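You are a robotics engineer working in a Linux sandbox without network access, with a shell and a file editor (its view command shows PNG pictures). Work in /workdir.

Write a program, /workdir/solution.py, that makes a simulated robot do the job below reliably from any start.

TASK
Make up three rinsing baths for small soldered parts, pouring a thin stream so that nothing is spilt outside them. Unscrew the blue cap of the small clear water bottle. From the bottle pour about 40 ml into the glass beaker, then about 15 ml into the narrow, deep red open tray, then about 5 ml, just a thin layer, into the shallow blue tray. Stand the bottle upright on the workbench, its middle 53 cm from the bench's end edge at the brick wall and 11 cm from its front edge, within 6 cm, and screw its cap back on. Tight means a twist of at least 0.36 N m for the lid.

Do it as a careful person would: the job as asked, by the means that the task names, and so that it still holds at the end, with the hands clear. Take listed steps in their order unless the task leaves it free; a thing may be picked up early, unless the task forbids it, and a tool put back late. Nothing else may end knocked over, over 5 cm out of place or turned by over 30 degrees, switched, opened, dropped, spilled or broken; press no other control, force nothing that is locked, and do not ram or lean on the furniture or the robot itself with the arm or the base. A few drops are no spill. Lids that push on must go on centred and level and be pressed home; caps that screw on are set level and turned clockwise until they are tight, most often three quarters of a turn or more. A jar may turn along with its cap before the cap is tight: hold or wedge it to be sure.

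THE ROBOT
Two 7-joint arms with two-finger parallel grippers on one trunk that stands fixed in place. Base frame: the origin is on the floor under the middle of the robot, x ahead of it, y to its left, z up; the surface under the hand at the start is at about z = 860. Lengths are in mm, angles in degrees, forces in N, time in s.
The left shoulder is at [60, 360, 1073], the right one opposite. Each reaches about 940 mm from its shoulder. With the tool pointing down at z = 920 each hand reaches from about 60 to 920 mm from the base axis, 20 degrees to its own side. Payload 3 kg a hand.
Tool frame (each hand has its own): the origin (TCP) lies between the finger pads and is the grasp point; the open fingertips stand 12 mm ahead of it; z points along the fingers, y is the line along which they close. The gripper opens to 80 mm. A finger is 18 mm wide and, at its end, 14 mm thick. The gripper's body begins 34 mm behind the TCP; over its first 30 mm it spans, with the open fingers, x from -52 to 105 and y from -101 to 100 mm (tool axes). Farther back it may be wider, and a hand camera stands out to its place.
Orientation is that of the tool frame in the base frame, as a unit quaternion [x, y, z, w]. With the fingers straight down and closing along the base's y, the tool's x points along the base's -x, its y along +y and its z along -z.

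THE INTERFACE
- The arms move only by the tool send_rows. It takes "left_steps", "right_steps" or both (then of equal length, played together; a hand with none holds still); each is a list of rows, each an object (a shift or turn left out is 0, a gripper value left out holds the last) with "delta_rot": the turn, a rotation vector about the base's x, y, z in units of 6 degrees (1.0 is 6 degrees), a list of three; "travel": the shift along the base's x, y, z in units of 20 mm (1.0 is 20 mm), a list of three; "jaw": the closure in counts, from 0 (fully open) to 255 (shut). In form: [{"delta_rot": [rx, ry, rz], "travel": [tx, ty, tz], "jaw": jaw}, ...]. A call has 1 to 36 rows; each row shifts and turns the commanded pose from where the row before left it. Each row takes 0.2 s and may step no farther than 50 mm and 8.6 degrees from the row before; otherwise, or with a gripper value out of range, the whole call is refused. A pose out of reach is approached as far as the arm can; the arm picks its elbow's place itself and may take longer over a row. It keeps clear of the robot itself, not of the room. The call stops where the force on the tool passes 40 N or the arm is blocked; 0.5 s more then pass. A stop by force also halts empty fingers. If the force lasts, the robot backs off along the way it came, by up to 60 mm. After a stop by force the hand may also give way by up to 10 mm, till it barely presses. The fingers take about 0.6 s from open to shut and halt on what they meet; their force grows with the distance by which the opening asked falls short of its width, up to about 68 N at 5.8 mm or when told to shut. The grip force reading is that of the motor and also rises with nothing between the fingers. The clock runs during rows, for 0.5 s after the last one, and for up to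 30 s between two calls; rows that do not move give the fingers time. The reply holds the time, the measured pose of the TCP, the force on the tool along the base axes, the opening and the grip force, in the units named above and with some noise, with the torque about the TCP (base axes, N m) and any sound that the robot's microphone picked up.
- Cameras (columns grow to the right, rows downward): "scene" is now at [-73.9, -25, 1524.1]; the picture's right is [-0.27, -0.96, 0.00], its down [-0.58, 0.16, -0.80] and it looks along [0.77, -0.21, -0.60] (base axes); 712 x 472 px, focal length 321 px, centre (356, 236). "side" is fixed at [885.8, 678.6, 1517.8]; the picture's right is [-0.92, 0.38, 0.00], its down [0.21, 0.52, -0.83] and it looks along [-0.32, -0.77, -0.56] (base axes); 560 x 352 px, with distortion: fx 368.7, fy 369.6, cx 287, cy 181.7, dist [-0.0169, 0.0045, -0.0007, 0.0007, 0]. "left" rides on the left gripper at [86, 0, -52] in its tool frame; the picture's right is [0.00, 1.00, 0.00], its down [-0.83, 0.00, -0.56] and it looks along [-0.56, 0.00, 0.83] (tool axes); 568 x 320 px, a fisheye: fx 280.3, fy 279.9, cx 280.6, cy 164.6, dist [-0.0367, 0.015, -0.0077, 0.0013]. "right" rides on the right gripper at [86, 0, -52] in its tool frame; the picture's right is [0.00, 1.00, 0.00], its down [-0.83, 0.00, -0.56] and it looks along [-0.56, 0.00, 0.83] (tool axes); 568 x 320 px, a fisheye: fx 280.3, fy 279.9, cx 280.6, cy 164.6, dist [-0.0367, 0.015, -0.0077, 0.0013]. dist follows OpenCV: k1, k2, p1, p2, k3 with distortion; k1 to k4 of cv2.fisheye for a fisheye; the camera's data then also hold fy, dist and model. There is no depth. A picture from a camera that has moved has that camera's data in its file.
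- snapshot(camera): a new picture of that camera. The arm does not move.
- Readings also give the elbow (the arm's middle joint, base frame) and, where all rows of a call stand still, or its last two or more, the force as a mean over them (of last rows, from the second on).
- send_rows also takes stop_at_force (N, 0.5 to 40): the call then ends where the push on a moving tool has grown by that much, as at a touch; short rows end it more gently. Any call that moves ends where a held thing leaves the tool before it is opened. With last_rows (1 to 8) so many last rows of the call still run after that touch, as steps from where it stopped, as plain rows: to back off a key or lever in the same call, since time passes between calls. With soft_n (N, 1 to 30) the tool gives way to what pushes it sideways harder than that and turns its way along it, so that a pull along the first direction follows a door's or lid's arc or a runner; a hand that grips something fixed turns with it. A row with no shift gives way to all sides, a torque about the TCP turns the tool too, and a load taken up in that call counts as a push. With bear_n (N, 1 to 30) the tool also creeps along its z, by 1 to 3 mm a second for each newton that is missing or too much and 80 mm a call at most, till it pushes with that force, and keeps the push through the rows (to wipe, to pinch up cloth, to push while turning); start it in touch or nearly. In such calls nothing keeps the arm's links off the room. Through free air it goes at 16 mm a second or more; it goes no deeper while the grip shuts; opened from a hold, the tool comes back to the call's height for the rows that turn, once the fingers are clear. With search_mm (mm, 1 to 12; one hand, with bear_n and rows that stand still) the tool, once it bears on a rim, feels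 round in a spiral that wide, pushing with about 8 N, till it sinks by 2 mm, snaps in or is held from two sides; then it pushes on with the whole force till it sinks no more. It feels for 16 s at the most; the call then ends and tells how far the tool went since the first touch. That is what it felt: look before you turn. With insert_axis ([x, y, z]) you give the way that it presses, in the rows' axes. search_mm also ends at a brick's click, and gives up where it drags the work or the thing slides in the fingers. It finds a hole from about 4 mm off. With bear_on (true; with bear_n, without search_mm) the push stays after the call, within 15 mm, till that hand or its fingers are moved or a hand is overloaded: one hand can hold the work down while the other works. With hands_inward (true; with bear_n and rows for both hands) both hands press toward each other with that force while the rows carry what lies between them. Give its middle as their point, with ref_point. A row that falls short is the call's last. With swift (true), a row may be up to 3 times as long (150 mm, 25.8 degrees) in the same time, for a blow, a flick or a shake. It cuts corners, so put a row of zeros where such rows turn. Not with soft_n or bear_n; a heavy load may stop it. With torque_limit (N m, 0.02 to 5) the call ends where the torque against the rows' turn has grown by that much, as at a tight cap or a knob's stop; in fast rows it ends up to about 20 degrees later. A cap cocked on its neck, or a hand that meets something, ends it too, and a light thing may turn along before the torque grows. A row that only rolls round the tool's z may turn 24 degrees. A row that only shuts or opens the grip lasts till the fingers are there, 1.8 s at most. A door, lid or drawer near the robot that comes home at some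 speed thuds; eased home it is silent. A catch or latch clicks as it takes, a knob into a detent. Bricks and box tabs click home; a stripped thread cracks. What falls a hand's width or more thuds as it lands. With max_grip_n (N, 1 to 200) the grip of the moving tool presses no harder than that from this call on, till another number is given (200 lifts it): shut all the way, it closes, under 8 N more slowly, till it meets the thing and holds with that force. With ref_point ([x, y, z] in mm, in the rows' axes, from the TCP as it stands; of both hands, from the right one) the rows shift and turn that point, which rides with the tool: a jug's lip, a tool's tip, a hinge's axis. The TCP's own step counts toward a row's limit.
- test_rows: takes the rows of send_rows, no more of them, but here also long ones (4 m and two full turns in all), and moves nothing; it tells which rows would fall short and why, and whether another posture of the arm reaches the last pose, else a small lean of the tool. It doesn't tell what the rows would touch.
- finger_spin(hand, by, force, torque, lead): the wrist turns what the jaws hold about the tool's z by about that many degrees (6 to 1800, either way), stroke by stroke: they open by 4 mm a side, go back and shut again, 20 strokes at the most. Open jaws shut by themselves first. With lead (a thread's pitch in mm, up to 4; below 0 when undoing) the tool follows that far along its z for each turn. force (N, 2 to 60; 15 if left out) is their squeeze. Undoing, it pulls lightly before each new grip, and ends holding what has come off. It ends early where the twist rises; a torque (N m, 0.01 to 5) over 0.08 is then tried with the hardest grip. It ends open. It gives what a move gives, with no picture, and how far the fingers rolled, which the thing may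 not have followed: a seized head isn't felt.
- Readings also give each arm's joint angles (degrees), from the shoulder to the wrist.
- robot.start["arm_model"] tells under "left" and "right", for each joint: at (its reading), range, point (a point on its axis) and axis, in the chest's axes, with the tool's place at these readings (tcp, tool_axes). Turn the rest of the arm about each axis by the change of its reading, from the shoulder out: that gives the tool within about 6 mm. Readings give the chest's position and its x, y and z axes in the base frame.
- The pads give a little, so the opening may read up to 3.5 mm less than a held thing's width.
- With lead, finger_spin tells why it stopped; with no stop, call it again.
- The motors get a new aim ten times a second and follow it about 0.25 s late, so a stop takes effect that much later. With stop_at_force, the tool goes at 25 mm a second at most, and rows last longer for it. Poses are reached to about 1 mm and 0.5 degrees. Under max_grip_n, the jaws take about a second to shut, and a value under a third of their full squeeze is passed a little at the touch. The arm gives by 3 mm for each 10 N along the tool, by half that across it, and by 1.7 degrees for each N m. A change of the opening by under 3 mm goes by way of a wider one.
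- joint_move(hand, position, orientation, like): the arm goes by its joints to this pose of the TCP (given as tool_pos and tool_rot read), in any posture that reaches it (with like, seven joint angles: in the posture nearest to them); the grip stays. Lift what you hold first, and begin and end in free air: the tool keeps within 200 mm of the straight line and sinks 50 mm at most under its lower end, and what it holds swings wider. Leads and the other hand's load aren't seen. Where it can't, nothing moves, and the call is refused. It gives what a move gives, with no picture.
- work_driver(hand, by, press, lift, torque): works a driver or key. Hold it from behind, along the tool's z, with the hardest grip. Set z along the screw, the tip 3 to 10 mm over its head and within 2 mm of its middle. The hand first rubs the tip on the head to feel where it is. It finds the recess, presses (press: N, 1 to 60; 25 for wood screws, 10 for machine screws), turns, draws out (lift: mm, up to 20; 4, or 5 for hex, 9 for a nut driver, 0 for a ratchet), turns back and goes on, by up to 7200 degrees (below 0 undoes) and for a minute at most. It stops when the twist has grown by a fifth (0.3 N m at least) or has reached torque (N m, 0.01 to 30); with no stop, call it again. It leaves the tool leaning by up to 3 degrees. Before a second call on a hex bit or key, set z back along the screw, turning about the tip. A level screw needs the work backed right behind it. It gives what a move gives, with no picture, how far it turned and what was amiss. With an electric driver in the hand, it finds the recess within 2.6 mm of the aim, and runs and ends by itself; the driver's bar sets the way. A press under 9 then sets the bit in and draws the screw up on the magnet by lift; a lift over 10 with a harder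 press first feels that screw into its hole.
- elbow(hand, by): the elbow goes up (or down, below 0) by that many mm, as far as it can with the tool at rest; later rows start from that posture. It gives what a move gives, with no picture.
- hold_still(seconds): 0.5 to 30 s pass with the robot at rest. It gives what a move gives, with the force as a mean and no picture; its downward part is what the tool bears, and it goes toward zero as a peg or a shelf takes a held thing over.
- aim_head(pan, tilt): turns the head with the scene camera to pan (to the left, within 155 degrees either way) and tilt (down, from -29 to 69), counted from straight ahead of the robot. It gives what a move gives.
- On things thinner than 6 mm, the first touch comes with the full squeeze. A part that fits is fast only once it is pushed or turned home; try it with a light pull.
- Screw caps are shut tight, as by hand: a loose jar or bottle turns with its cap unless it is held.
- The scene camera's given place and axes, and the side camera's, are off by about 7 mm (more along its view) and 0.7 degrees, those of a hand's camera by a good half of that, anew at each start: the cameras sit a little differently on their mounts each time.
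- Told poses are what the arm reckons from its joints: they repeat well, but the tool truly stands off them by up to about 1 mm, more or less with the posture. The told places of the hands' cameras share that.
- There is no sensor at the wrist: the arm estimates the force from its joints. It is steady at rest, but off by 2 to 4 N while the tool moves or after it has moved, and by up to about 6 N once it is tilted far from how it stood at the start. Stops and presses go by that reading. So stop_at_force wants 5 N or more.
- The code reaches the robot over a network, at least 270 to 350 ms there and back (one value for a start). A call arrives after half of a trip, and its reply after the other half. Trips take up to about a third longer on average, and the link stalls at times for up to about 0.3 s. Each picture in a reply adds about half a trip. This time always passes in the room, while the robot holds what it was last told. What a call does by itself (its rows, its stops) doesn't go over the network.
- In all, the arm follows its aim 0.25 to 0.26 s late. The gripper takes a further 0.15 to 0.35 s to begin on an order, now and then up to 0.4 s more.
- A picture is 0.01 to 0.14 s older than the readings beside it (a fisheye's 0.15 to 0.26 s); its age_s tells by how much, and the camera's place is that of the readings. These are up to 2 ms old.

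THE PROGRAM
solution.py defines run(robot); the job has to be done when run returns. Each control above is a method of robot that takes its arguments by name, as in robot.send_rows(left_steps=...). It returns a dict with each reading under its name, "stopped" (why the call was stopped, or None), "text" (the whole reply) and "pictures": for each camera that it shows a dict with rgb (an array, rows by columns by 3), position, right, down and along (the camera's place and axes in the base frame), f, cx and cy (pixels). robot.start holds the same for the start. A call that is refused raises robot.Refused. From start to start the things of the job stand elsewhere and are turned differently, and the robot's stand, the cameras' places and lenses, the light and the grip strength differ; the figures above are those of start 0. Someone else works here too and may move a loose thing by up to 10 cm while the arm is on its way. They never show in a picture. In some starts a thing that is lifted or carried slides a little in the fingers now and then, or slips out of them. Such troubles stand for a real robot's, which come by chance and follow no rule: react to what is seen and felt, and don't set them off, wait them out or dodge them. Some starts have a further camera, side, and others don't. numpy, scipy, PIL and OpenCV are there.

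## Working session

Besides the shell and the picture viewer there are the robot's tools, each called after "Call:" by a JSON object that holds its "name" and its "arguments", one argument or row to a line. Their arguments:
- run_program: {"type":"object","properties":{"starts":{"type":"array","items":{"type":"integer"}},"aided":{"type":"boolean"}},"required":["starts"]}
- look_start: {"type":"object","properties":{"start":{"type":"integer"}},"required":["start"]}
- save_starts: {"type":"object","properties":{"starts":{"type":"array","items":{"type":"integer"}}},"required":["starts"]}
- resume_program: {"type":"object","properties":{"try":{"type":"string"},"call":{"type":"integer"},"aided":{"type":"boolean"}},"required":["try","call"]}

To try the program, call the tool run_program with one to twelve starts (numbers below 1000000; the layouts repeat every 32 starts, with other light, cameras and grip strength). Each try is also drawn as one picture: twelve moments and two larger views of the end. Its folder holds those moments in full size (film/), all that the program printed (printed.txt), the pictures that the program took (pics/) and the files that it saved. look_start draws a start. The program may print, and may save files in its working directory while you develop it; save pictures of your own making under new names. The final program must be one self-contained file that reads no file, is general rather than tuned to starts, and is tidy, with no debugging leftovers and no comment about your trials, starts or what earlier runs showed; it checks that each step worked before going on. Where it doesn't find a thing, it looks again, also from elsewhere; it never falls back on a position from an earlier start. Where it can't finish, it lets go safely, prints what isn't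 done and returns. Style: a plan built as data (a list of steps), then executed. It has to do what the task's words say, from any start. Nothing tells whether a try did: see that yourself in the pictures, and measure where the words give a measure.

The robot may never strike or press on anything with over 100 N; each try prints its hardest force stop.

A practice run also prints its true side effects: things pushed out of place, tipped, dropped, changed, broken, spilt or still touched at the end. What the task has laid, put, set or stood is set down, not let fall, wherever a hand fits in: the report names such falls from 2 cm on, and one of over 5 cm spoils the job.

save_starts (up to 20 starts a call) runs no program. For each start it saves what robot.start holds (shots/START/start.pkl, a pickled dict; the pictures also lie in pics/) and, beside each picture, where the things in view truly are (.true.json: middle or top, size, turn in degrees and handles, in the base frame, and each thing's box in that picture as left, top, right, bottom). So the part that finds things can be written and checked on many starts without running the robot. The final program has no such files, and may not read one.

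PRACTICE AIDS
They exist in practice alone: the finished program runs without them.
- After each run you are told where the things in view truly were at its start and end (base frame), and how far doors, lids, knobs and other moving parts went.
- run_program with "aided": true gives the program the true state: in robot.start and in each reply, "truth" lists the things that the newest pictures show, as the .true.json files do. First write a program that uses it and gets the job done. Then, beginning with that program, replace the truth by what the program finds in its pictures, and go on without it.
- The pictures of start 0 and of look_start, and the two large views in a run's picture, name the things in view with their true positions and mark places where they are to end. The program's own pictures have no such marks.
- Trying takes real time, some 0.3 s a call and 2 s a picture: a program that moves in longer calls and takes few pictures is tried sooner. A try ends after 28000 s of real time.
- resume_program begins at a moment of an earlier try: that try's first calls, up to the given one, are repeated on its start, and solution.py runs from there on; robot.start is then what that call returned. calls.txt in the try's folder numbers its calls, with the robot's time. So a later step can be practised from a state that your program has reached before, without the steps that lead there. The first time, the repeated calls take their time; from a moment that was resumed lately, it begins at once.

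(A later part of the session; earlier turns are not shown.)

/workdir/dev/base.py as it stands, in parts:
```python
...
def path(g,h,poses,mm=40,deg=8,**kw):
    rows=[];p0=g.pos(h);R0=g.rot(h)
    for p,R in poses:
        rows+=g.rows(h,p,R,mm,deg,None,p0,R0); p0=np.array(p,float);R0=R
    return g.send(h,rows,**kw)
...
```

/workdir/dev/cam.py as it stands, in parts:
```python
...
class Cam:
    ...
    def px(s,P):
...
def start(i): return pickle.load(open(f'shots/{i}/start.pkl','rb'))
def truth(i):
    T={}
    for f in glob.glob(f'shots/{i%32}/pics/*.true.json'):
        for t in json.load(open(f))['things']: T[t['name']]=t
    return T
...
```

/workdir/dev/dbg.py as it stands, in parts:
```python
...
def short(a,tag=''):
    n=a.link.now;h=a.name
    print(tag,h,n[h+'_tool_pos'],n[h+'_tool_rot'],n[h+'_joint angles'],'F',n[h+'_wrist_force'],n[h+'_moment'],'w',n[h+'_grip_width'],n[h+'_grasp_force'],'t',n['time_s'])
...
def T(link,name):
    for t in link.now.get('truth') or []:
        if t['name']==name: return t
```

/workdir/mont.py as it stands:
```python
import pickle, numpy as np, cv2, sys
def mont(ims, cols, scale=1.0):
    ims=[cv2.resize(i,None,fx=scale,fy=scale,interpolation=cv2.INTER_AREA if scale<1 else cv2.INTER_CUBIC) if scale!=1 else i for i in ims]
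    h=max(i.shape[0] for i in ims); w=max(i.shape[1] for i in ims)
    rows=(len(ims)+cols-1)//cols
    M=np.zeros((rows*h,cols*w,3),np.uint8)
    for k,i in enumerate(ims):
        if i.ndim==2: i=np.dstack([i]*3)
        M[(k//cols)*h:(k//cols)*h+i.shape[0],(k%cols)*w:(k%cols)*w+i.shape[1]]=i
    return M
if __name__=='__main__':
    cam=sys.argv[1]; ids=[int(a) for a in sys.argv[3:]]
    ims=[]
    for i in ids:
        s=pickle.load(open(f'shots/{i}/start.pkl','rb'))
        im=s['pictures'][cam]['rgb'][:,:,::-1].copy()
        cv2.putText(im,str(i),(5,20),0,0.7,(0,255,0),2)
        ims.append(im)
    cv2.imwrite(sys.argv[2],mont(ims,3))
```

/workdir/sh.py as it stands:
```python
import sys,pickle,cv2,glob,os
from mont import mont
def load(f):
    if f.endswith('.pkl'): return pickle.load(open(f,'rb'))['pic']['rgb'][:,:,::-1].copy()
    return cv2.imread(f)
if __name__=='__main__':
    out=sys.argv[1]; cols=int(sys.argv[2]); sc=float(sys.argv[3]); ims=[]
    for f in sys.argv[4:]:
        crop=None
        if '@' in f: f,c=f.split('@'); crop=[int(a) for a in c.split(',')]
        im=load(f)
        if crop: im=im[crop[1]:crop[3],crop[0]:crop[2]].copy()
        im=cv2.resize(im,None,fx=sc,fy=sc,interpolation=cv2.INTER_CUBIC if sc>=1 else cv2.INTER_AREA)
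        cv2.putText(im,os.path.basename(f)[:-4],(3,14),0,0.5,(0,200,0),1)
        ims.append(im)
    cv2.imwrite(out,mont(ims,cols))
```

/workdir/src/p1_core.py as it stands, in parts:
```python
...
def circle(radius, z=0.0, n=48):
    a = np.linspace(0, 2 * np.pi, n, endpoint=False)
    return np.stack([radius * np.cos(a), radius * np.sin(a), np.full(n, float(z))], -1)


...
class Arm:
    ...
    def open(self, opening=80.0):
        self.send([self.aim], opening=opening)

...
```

```bash
cd /workdir
python sh.py v/a.png 2 3 runs/013_start20/g0b_1.pkl@150,40,420,320 runs/013_start20/g4a_1.pkl@150,40,420,320 runs/009_start30/held.pkl@150,40,420,320 runs/012_start20/held.pkl@150,40,420,320; ls runs/0{07,08,10,11}*/*.pkl | tr '\n' ' ' | cut -c1-1500
```

```text
runs/007_start0/a0.pkl runs/007_start0/a1.pkl runs/007_start0/a2.pkl runs/007_start0/a3.pkl runs/007_start0/a4.pkl runs/007_start0/l62.pkl runs/007_start0/l64.pkl runs/007_start0/l66.pkl runs/007_start0/l68.pkl runs/007_start0/l70.pkl runs/007_start0/l72.pkl runs/007_start0/l74.pkl runs/007_start0/l76.pkl runs/007_start0/l78.pkl runs/007_start0/l80.pkl runs/007_start0/l82.pkl runs/007_start0/l84.pkl runs/007_start0/r62.pkl runs/007_start0/r64.pkl runs/007_start0/r66.pkl runs/007_start0/r68.pkl runs/007_start0/r70.pkl runs/007_start0/r72.pkl runs/007_start0/r74.pkl runs/007_start0/r76.pkl runs/007_start0/r78.pkl runs/007_start0/r80.pkl runs/007_start0/r82.pkl runs/007_start0/r84.pkl runs/008_start0/l84_0.pkl runs/008_start0/l84_1.pkl runs/008_start0/l84_2.pkl runs/008_start0/l85_0.pkl runs/008_start0/l85_1.pkl runs/008_start0/l85_2.pkl runs/008_start0/l86_0.pkl runs/008_start0/l86_1.pkl runs/008_start0/l86_2.pkl runs/008_start0/l87_0.pkl runs/008_start0/l87_1.pkl runs/008_start0/l87_2.pkl runs/008_start0/l88_0.pkl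 runs/008_start0/l88_1.pkl runs/008_start0/l88_2.pkl runs/008_start0/l89_0.pkl runs/008_start0/l89_1.pkl runs/008_start0/l89_2.pkl runs/008_start0/l90_0.pkl runs/008_start0/l90_1.pkl runs/008_start0/l90_2.pkl runs/008_start0/r84_0.pkl runs/008_start0/r84_1.pkl runs/008_start0/r84_2.pkl runs/008_start0/r85_0.pkl runs/008_start0/r85_1.pkl runs/008_start0/r85_2.pkl runs/008_start0/r86_0.pkl runs/008_start0/r86_1.pkl runs/008_start0/r86_2.pkl runs/008_start0/r87_0.pkl run
```

View /workdir/v/a.png

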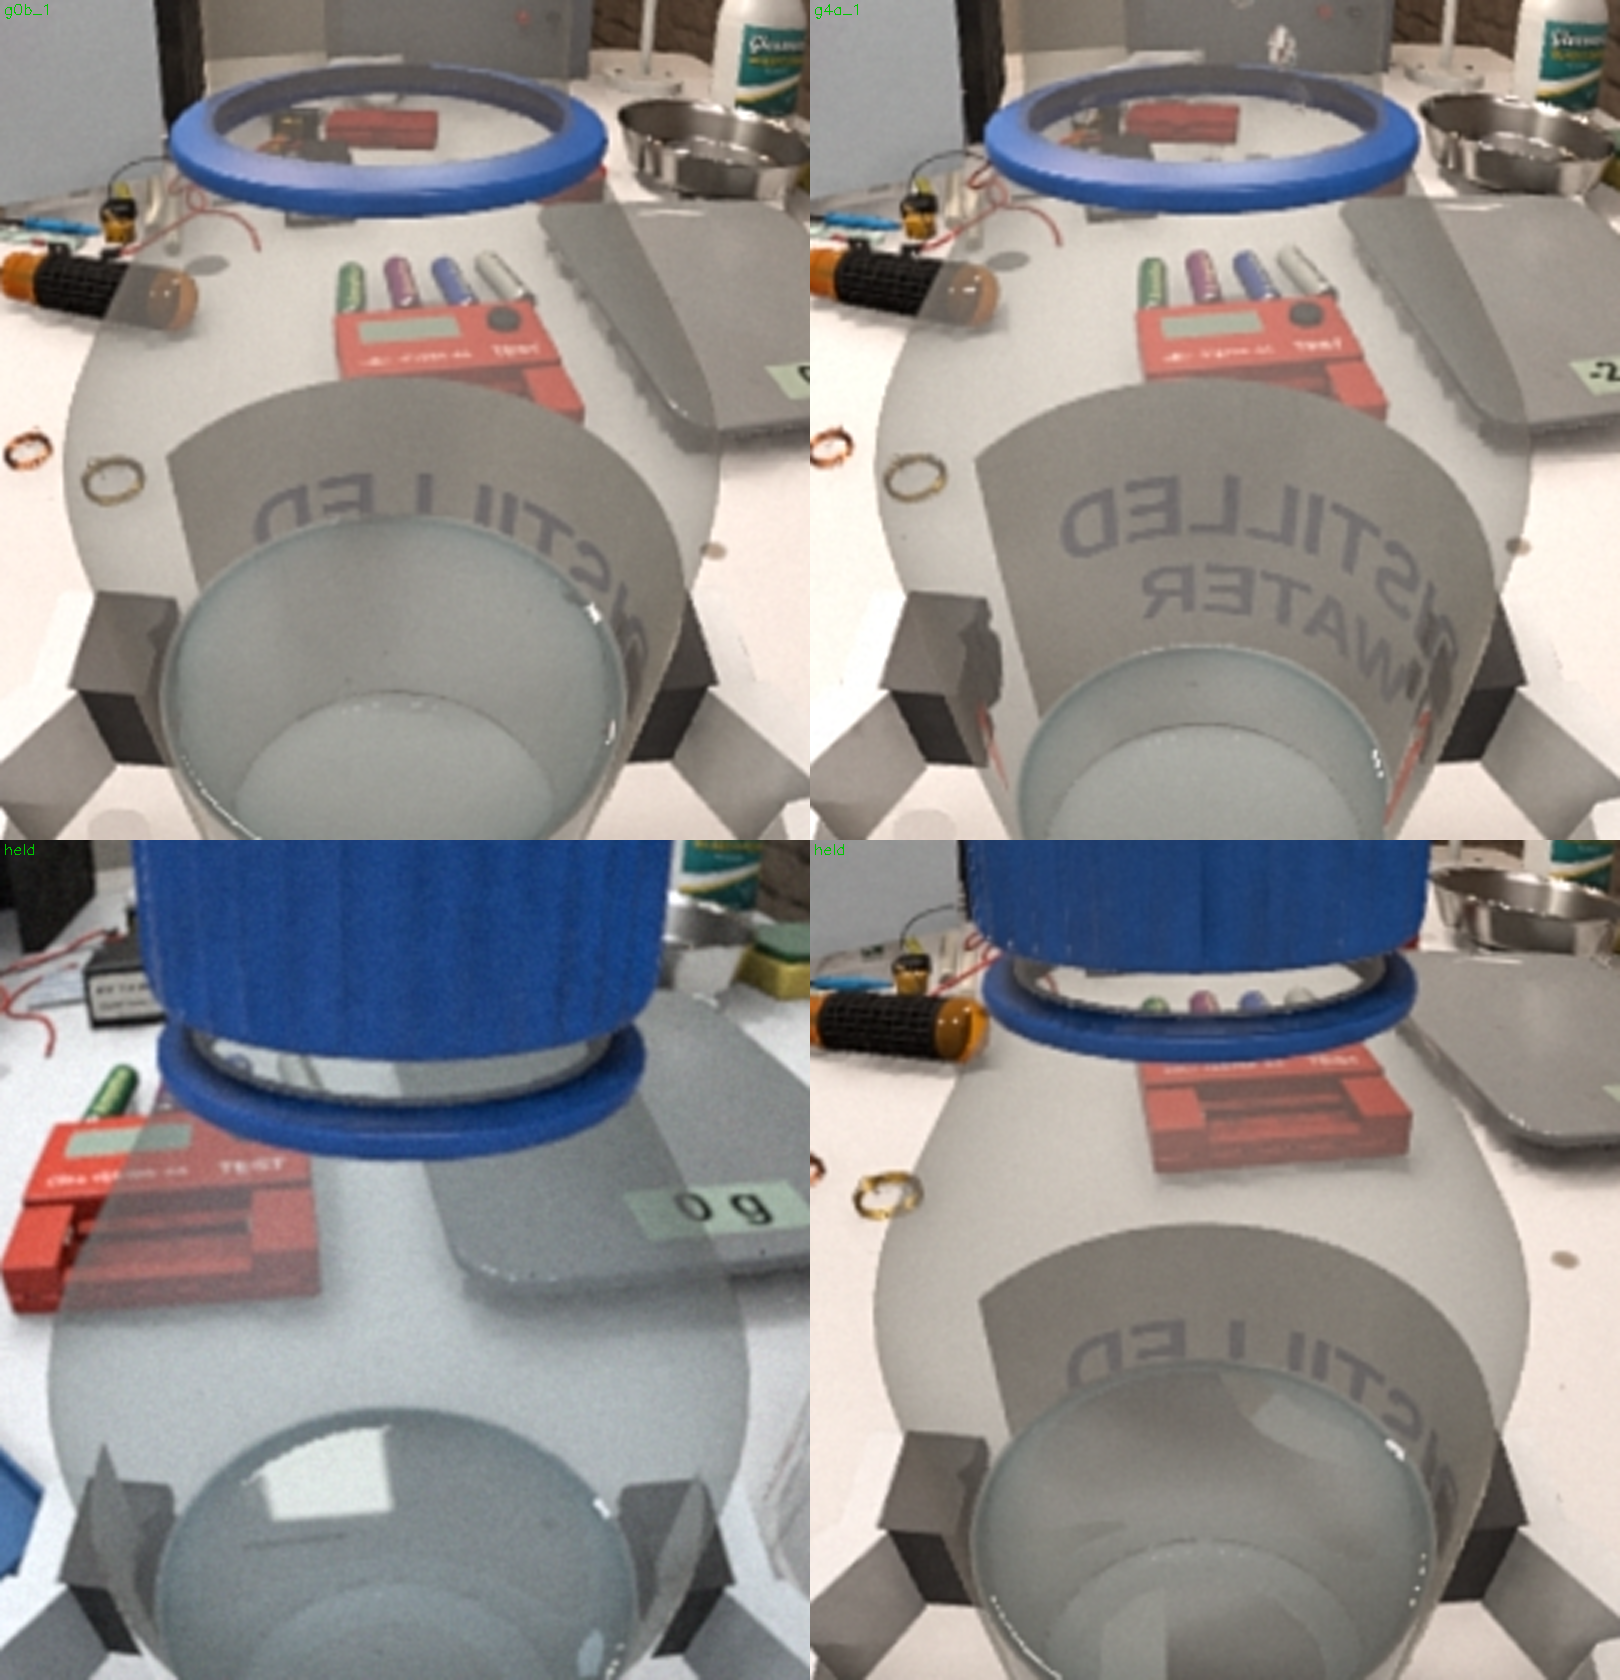

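```bash
cd /workdir && python - <<'E'
import sys; sys.path.insert(0,'dev')
from cam import *
from mont import mont
A=[]
for i in range(40):
    s=start(i); T=truth(i); W=T['workbench right end']['top']; fx,ey=W[0]-190,W[1]-330
    A.append(s['left_tool_pos']+s['right_tool_pos']+list(s['head pan, tilt']))
    if i<32:
        f=lambda n:'(%4d,%4d)'%(T[n]['centre'][0]-fx,T[n]['centre'][1]-ey) if n in T else 'none'
        print(i,int(fx),int(ey),f('water bottle'),f('lab beaker'),f('small red tray'),f('blue load tray'),'side' in s['pictures'],s['left_tool_rot'],s['head pan, tilt'])
A=np.array(A); print(A.min(0),A.max(0))
ims=[]
for i in (1,2,3,5):
    s=start(i)
    ims+= [cv2.resize(s['pictures']['scene']['rgb'],(483,320))[:,:,::-1],s['pictures']['left']['rgb'][:,:,::-1],s['pictures']['right']['rgb'][:,:,::-1]]
cv2.imwrite('v/a.png',mont([np.ascontiguousarray(i) for i in ims],3))
E
```

```text
0 590 -450 ( 178, 553) ( 111, 244) ( 172, 674) (  92, 631) True [0.0, 1.0, 0.0, 0.0] [-15.5, 36.9]
1 640 -500 ( 112, 492) ( 125, 361) ( 199, 895) ( 114, 621) True [0.0, 1.0, 0.0, 0.0] [10.4, 28.9]
2 640 -550 ( 115, 425) ( 127, 294) ( 141, 820) ( 184, 610) True [-0.002, 1.0, 0.0, 0.0] [6.7, 34.8]
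3 590 -500 ( 103, 536) ( 218, 108) (  71, 802) ( 211, 558) True [0.0, 1.0, 0.0, 0.0] [-2.4, 33.5]
4 640 -450 (  87, 582) ( 217, 140) ( 164, 866) ( 215, 478) True [0.0, 1.0, 0.0, 0.0] [3.3, 43.7]
5 540 -550 (  98, 363) ( 122,  96) ( 199, 726) ( 197, 473) True [0.0, 1.0, -0.001, 0.0] [0.4, 42.7]
6 640 -500 ( 108, 499) ( 137, 290) ( 124, 840) ( 215, 492) True [0.0, 1.0, -0.001, 0.0] [-10.6, 37.6]
7 590 -550 (  84, 473) ( 146, 196) ( 154, 702) ( 146, 608) True [0.001, 1.0, 0.001, -0.001] [-15.3, 37.2]
8 540 -500 ( 125, 477) ( 224, 103) ( 138, 687) ( 213, 404) True [0.0, 1.0, 0.0, 0.001] [-4.2, 30.2]
9 540 -500 ( 143, 549) ( 187, 170) ( 306, 822) ( 224, 611) True [0.0, 1.0, 0.0, -0.001] [-1.3, 39.8]
10 590 -550 ( 162, 417) (  77, 258) ( 127, 774) ( 233, 534) True [-0.003, 1.0, -0.002, -0.002] [-4.5, 38.1]
11 590 -500 ( 102, 368) ( 151, 265) ( 253, 852) ( 279, 542) True [0.0, 1.0, 0.0, 0.0] [0.7, 45.1]
12 640 -500 ( 179, 568) ( 139, 317) ( 153, 790) ( 215, 432) True [0.001, 1.0, 0.0, 0.0] [-13.0, 34.2]
13 590 -550 (  92, 469) (  86, 310) ( 308, 802) ( 207, 447) True [-0.001, 1.0, 0.0, -0.001] [-10.7, 42.4]
14 590 -550 (  76, 349) ( 177, 420) ( 178, 804) ( 187, 550) True [0.001, 1.0, 0.0, 0.001] [-7.1, 28.0]
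15 640 -500 ( 121, 539) ( 140, 141) (  80, 795) ( 203, 547) True [0.0, 1.0, 0.0, 0.0] [4.7, 41.9]
16 540 -500 (  87, 249) ( 162, 106) ( 174, 777) ( 181, 611) True [0.0, 1.0, 0.0, 0.0] [-1.3, 32.0]
17 590 -550 (  94, 419) ( 207, 444) ( 123, 701) ( 203, 540) True [0.0, 1.0, 0.0, 0.0] [-16.1, 25.3]
18 590 -550 (  71, 246) ( 161, 321) ( 166, 701) ( 186, 552) True [0.0, 1.0, 0.0, 0.001] [-13.3, 35.1]
19 590 -550 (  89, 313) ( 164, 153) (  96, 744) (  88, 421) True [-0.001, 1.0, 0.0, 0.001] [-18.5, 33.2]
20 540 -550 ( 102, 511) ( 175, 136) ( 269, 785) ( 194, 501) True [0.0, 1.0, 0.0, 0.0] [-2.8, 35.5]
21 590 -500 (  87, 277) ( 228, 140) ( 123, 776) ( 239, 461) True [0.0, 1.0, 0.0, 0.001] [2.8, 42.9]
22 540 -500 (  90, 431) ( 105, 300) ( 138, 843) ( 292, 540) True [0.0, 1.0, 0.0, 0.0] [-8.2, 42.3]
23 640 -450 ( 229, 457) ( 306, 141) ( 265, 852) ( 208, 613) True [0.0, 1.0, 0.0, 0.0] [3.8, 30.4]
24 590 -500 (  82, 493) ( 204, 271) ( 116, 789) ( 215, 493) True [0.001, 1.0, 0.0, 0.0] [-8.9, 30.5]
25 590 -550 ( 221, 551) ( 158, 249) ( 201, 725) ( 234, 460) True [0.0, 1.0, 0.0, 0.0] [-0.7, 41.9]
26 540 -500 ( 122, 396) ( 198, 236) ( 106, 671) ( 225, 616) True [0.0, 1.0, 0.0, 0.0] [-18.7, 35.1]
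27 590 -450 ( 207, 485) (  95, 325) ( 189, 766) ( 206, 606) True [0.001, 1.0, 0.001, 0.0] [10.1, 31.7]
28 540 -450 ( 123, 544) (  88, 269) ( 169, 889) ( 203, 527) True [0.0, 1.0, 0.001, 0.0] [-5.8, 36.1]
29 640 -550 (  72, 272) ( 178, 388) (  84, 669) ( 220, 514) True [0.0, 1.0, 0.0, 0.0] [-2.2, 27.7]
30 540 -500 ( 155, 407) ( 181, 289) (  89, 646) ( 213, 507) True [-0.001, 1.0, -0.001, -0.001] [-4.0, 29.8]
31 590 -500 ( 166, 387) ( 111, 126) ( 297, 729) ( 187, 534) True [0.0, 1.0, 0.0, 0.0] [-5.8, 37.0]
[ 425.4   62.6 1189.9  454.7 -352.2 1187.8  -18.7   23.5] [ 630.7  360.2 1296.2  642.6 -104.3 1287.9   10.4   48.6]
```

View /workdir/v/a.png

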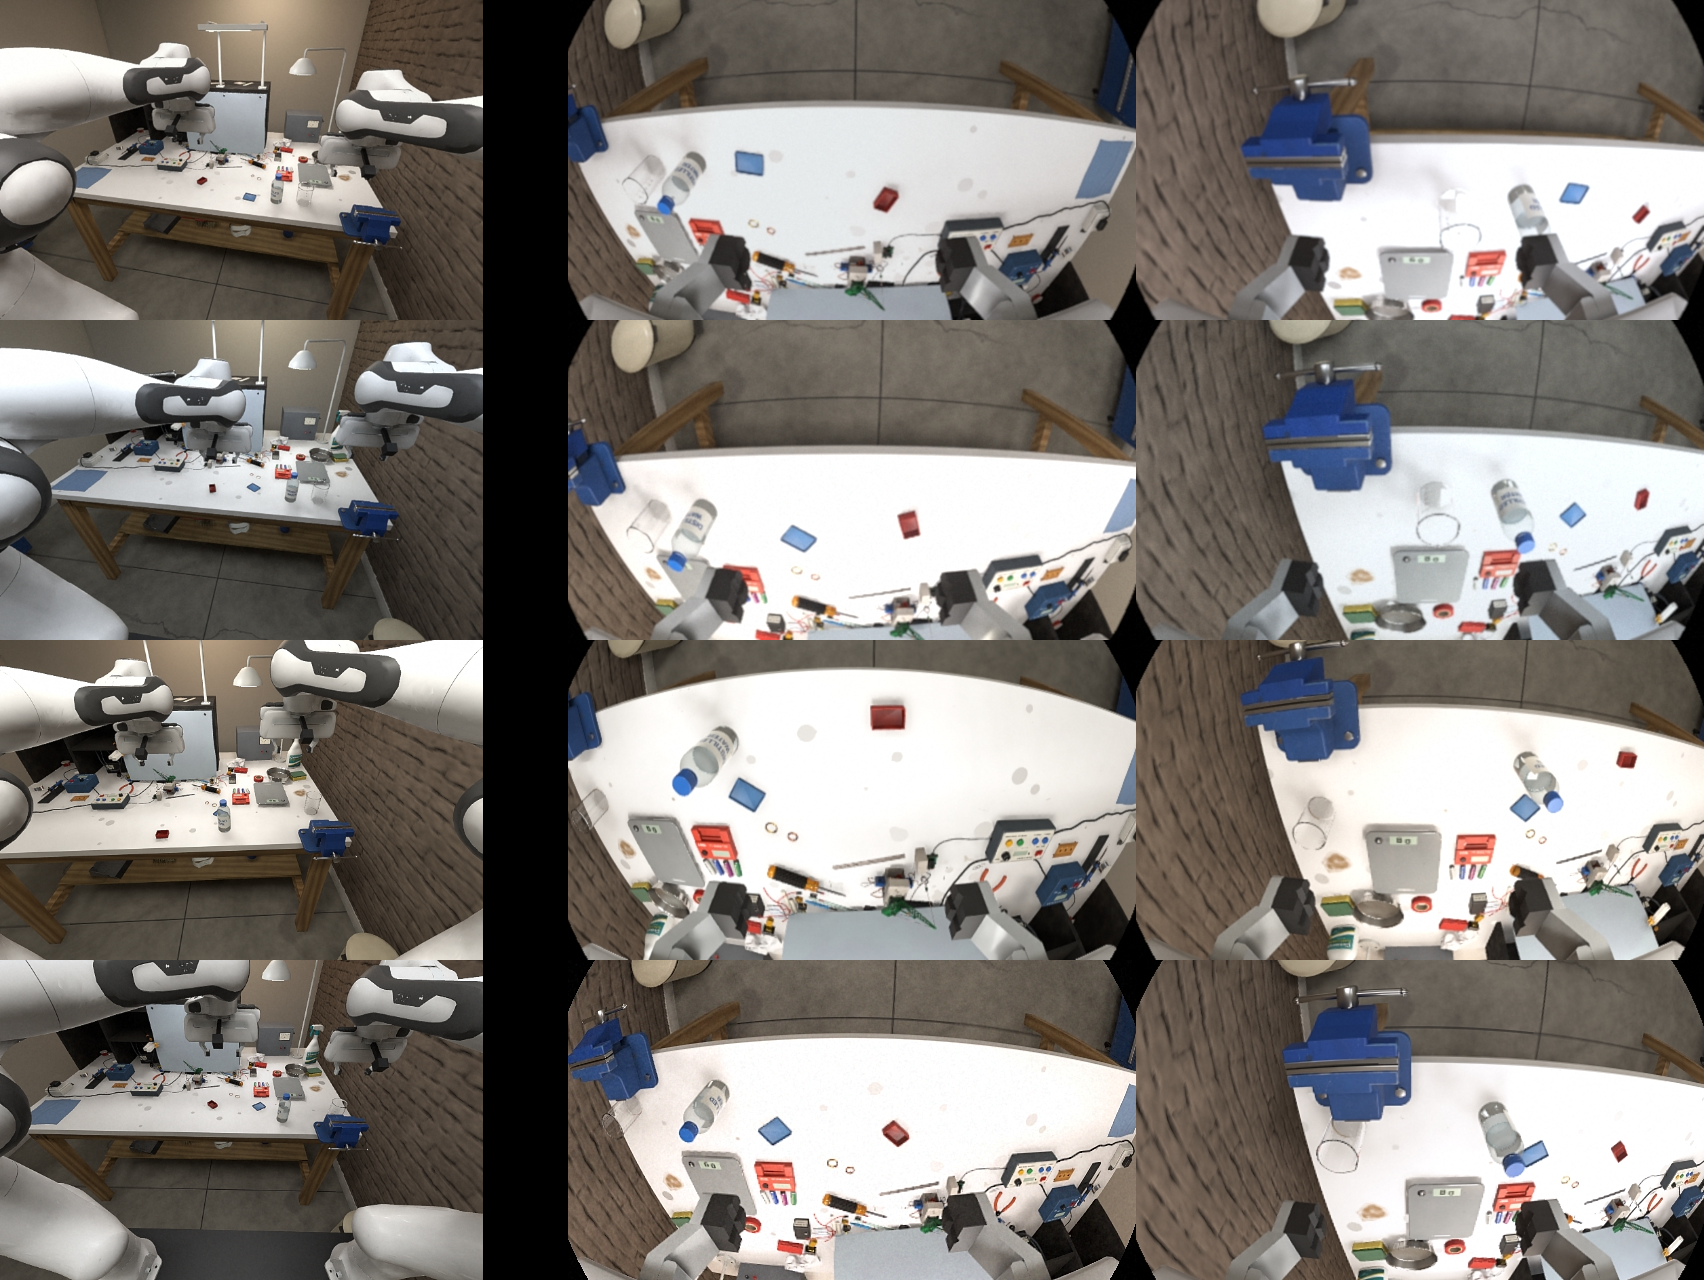

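```bash
cd /workdir && python - <<'E'
import sys; sys.path.insert(0,'dev')
from cam import *
from mont import mont
from scipy.spatial.transform import Rotation
ims=[]
def add(pic,rd,h):
    c=Cam(pic); p=np.array(rd[h+'_tool_pos']); R=Rotation.from_quat(rd[h+'_tool_rot']).as_matrix(); w=rd[h+'_grip_width']/2
    im=cv2.resize(pic['rgb'][210:320,:,::-1],None,fx=3,fy=3,interpolation=cv2.INTER_CUBIC)
    for s in (-1,1):
        for q in ([9,w,12],[9,w+14,12],[9,w,-10],[9,w+14,-10],[-9,w,12]):
            u=c.px(p+R@(np.array(q)*[1,s,1])); cv2.circle(im,(int(u[0]*3+1),int((u[1]-210)*3+1)),2,(0,255,0),-1)
    ims.append(im)
for f,h in (('012_start20/pre','right'),('009_start30/pre','right'),('012_start20/above','left'),('012_start20/capdown','left')):
    d=pickle.load(open(f'runs/{f}.pkl','rb')); add(d['pic'],d['read'],h)
s=start(3); add(s['pictures']['left'],s,'left')
cv2.imwrite('v/a.png',mont(ims,1))
E
```

```text
(no output)
```

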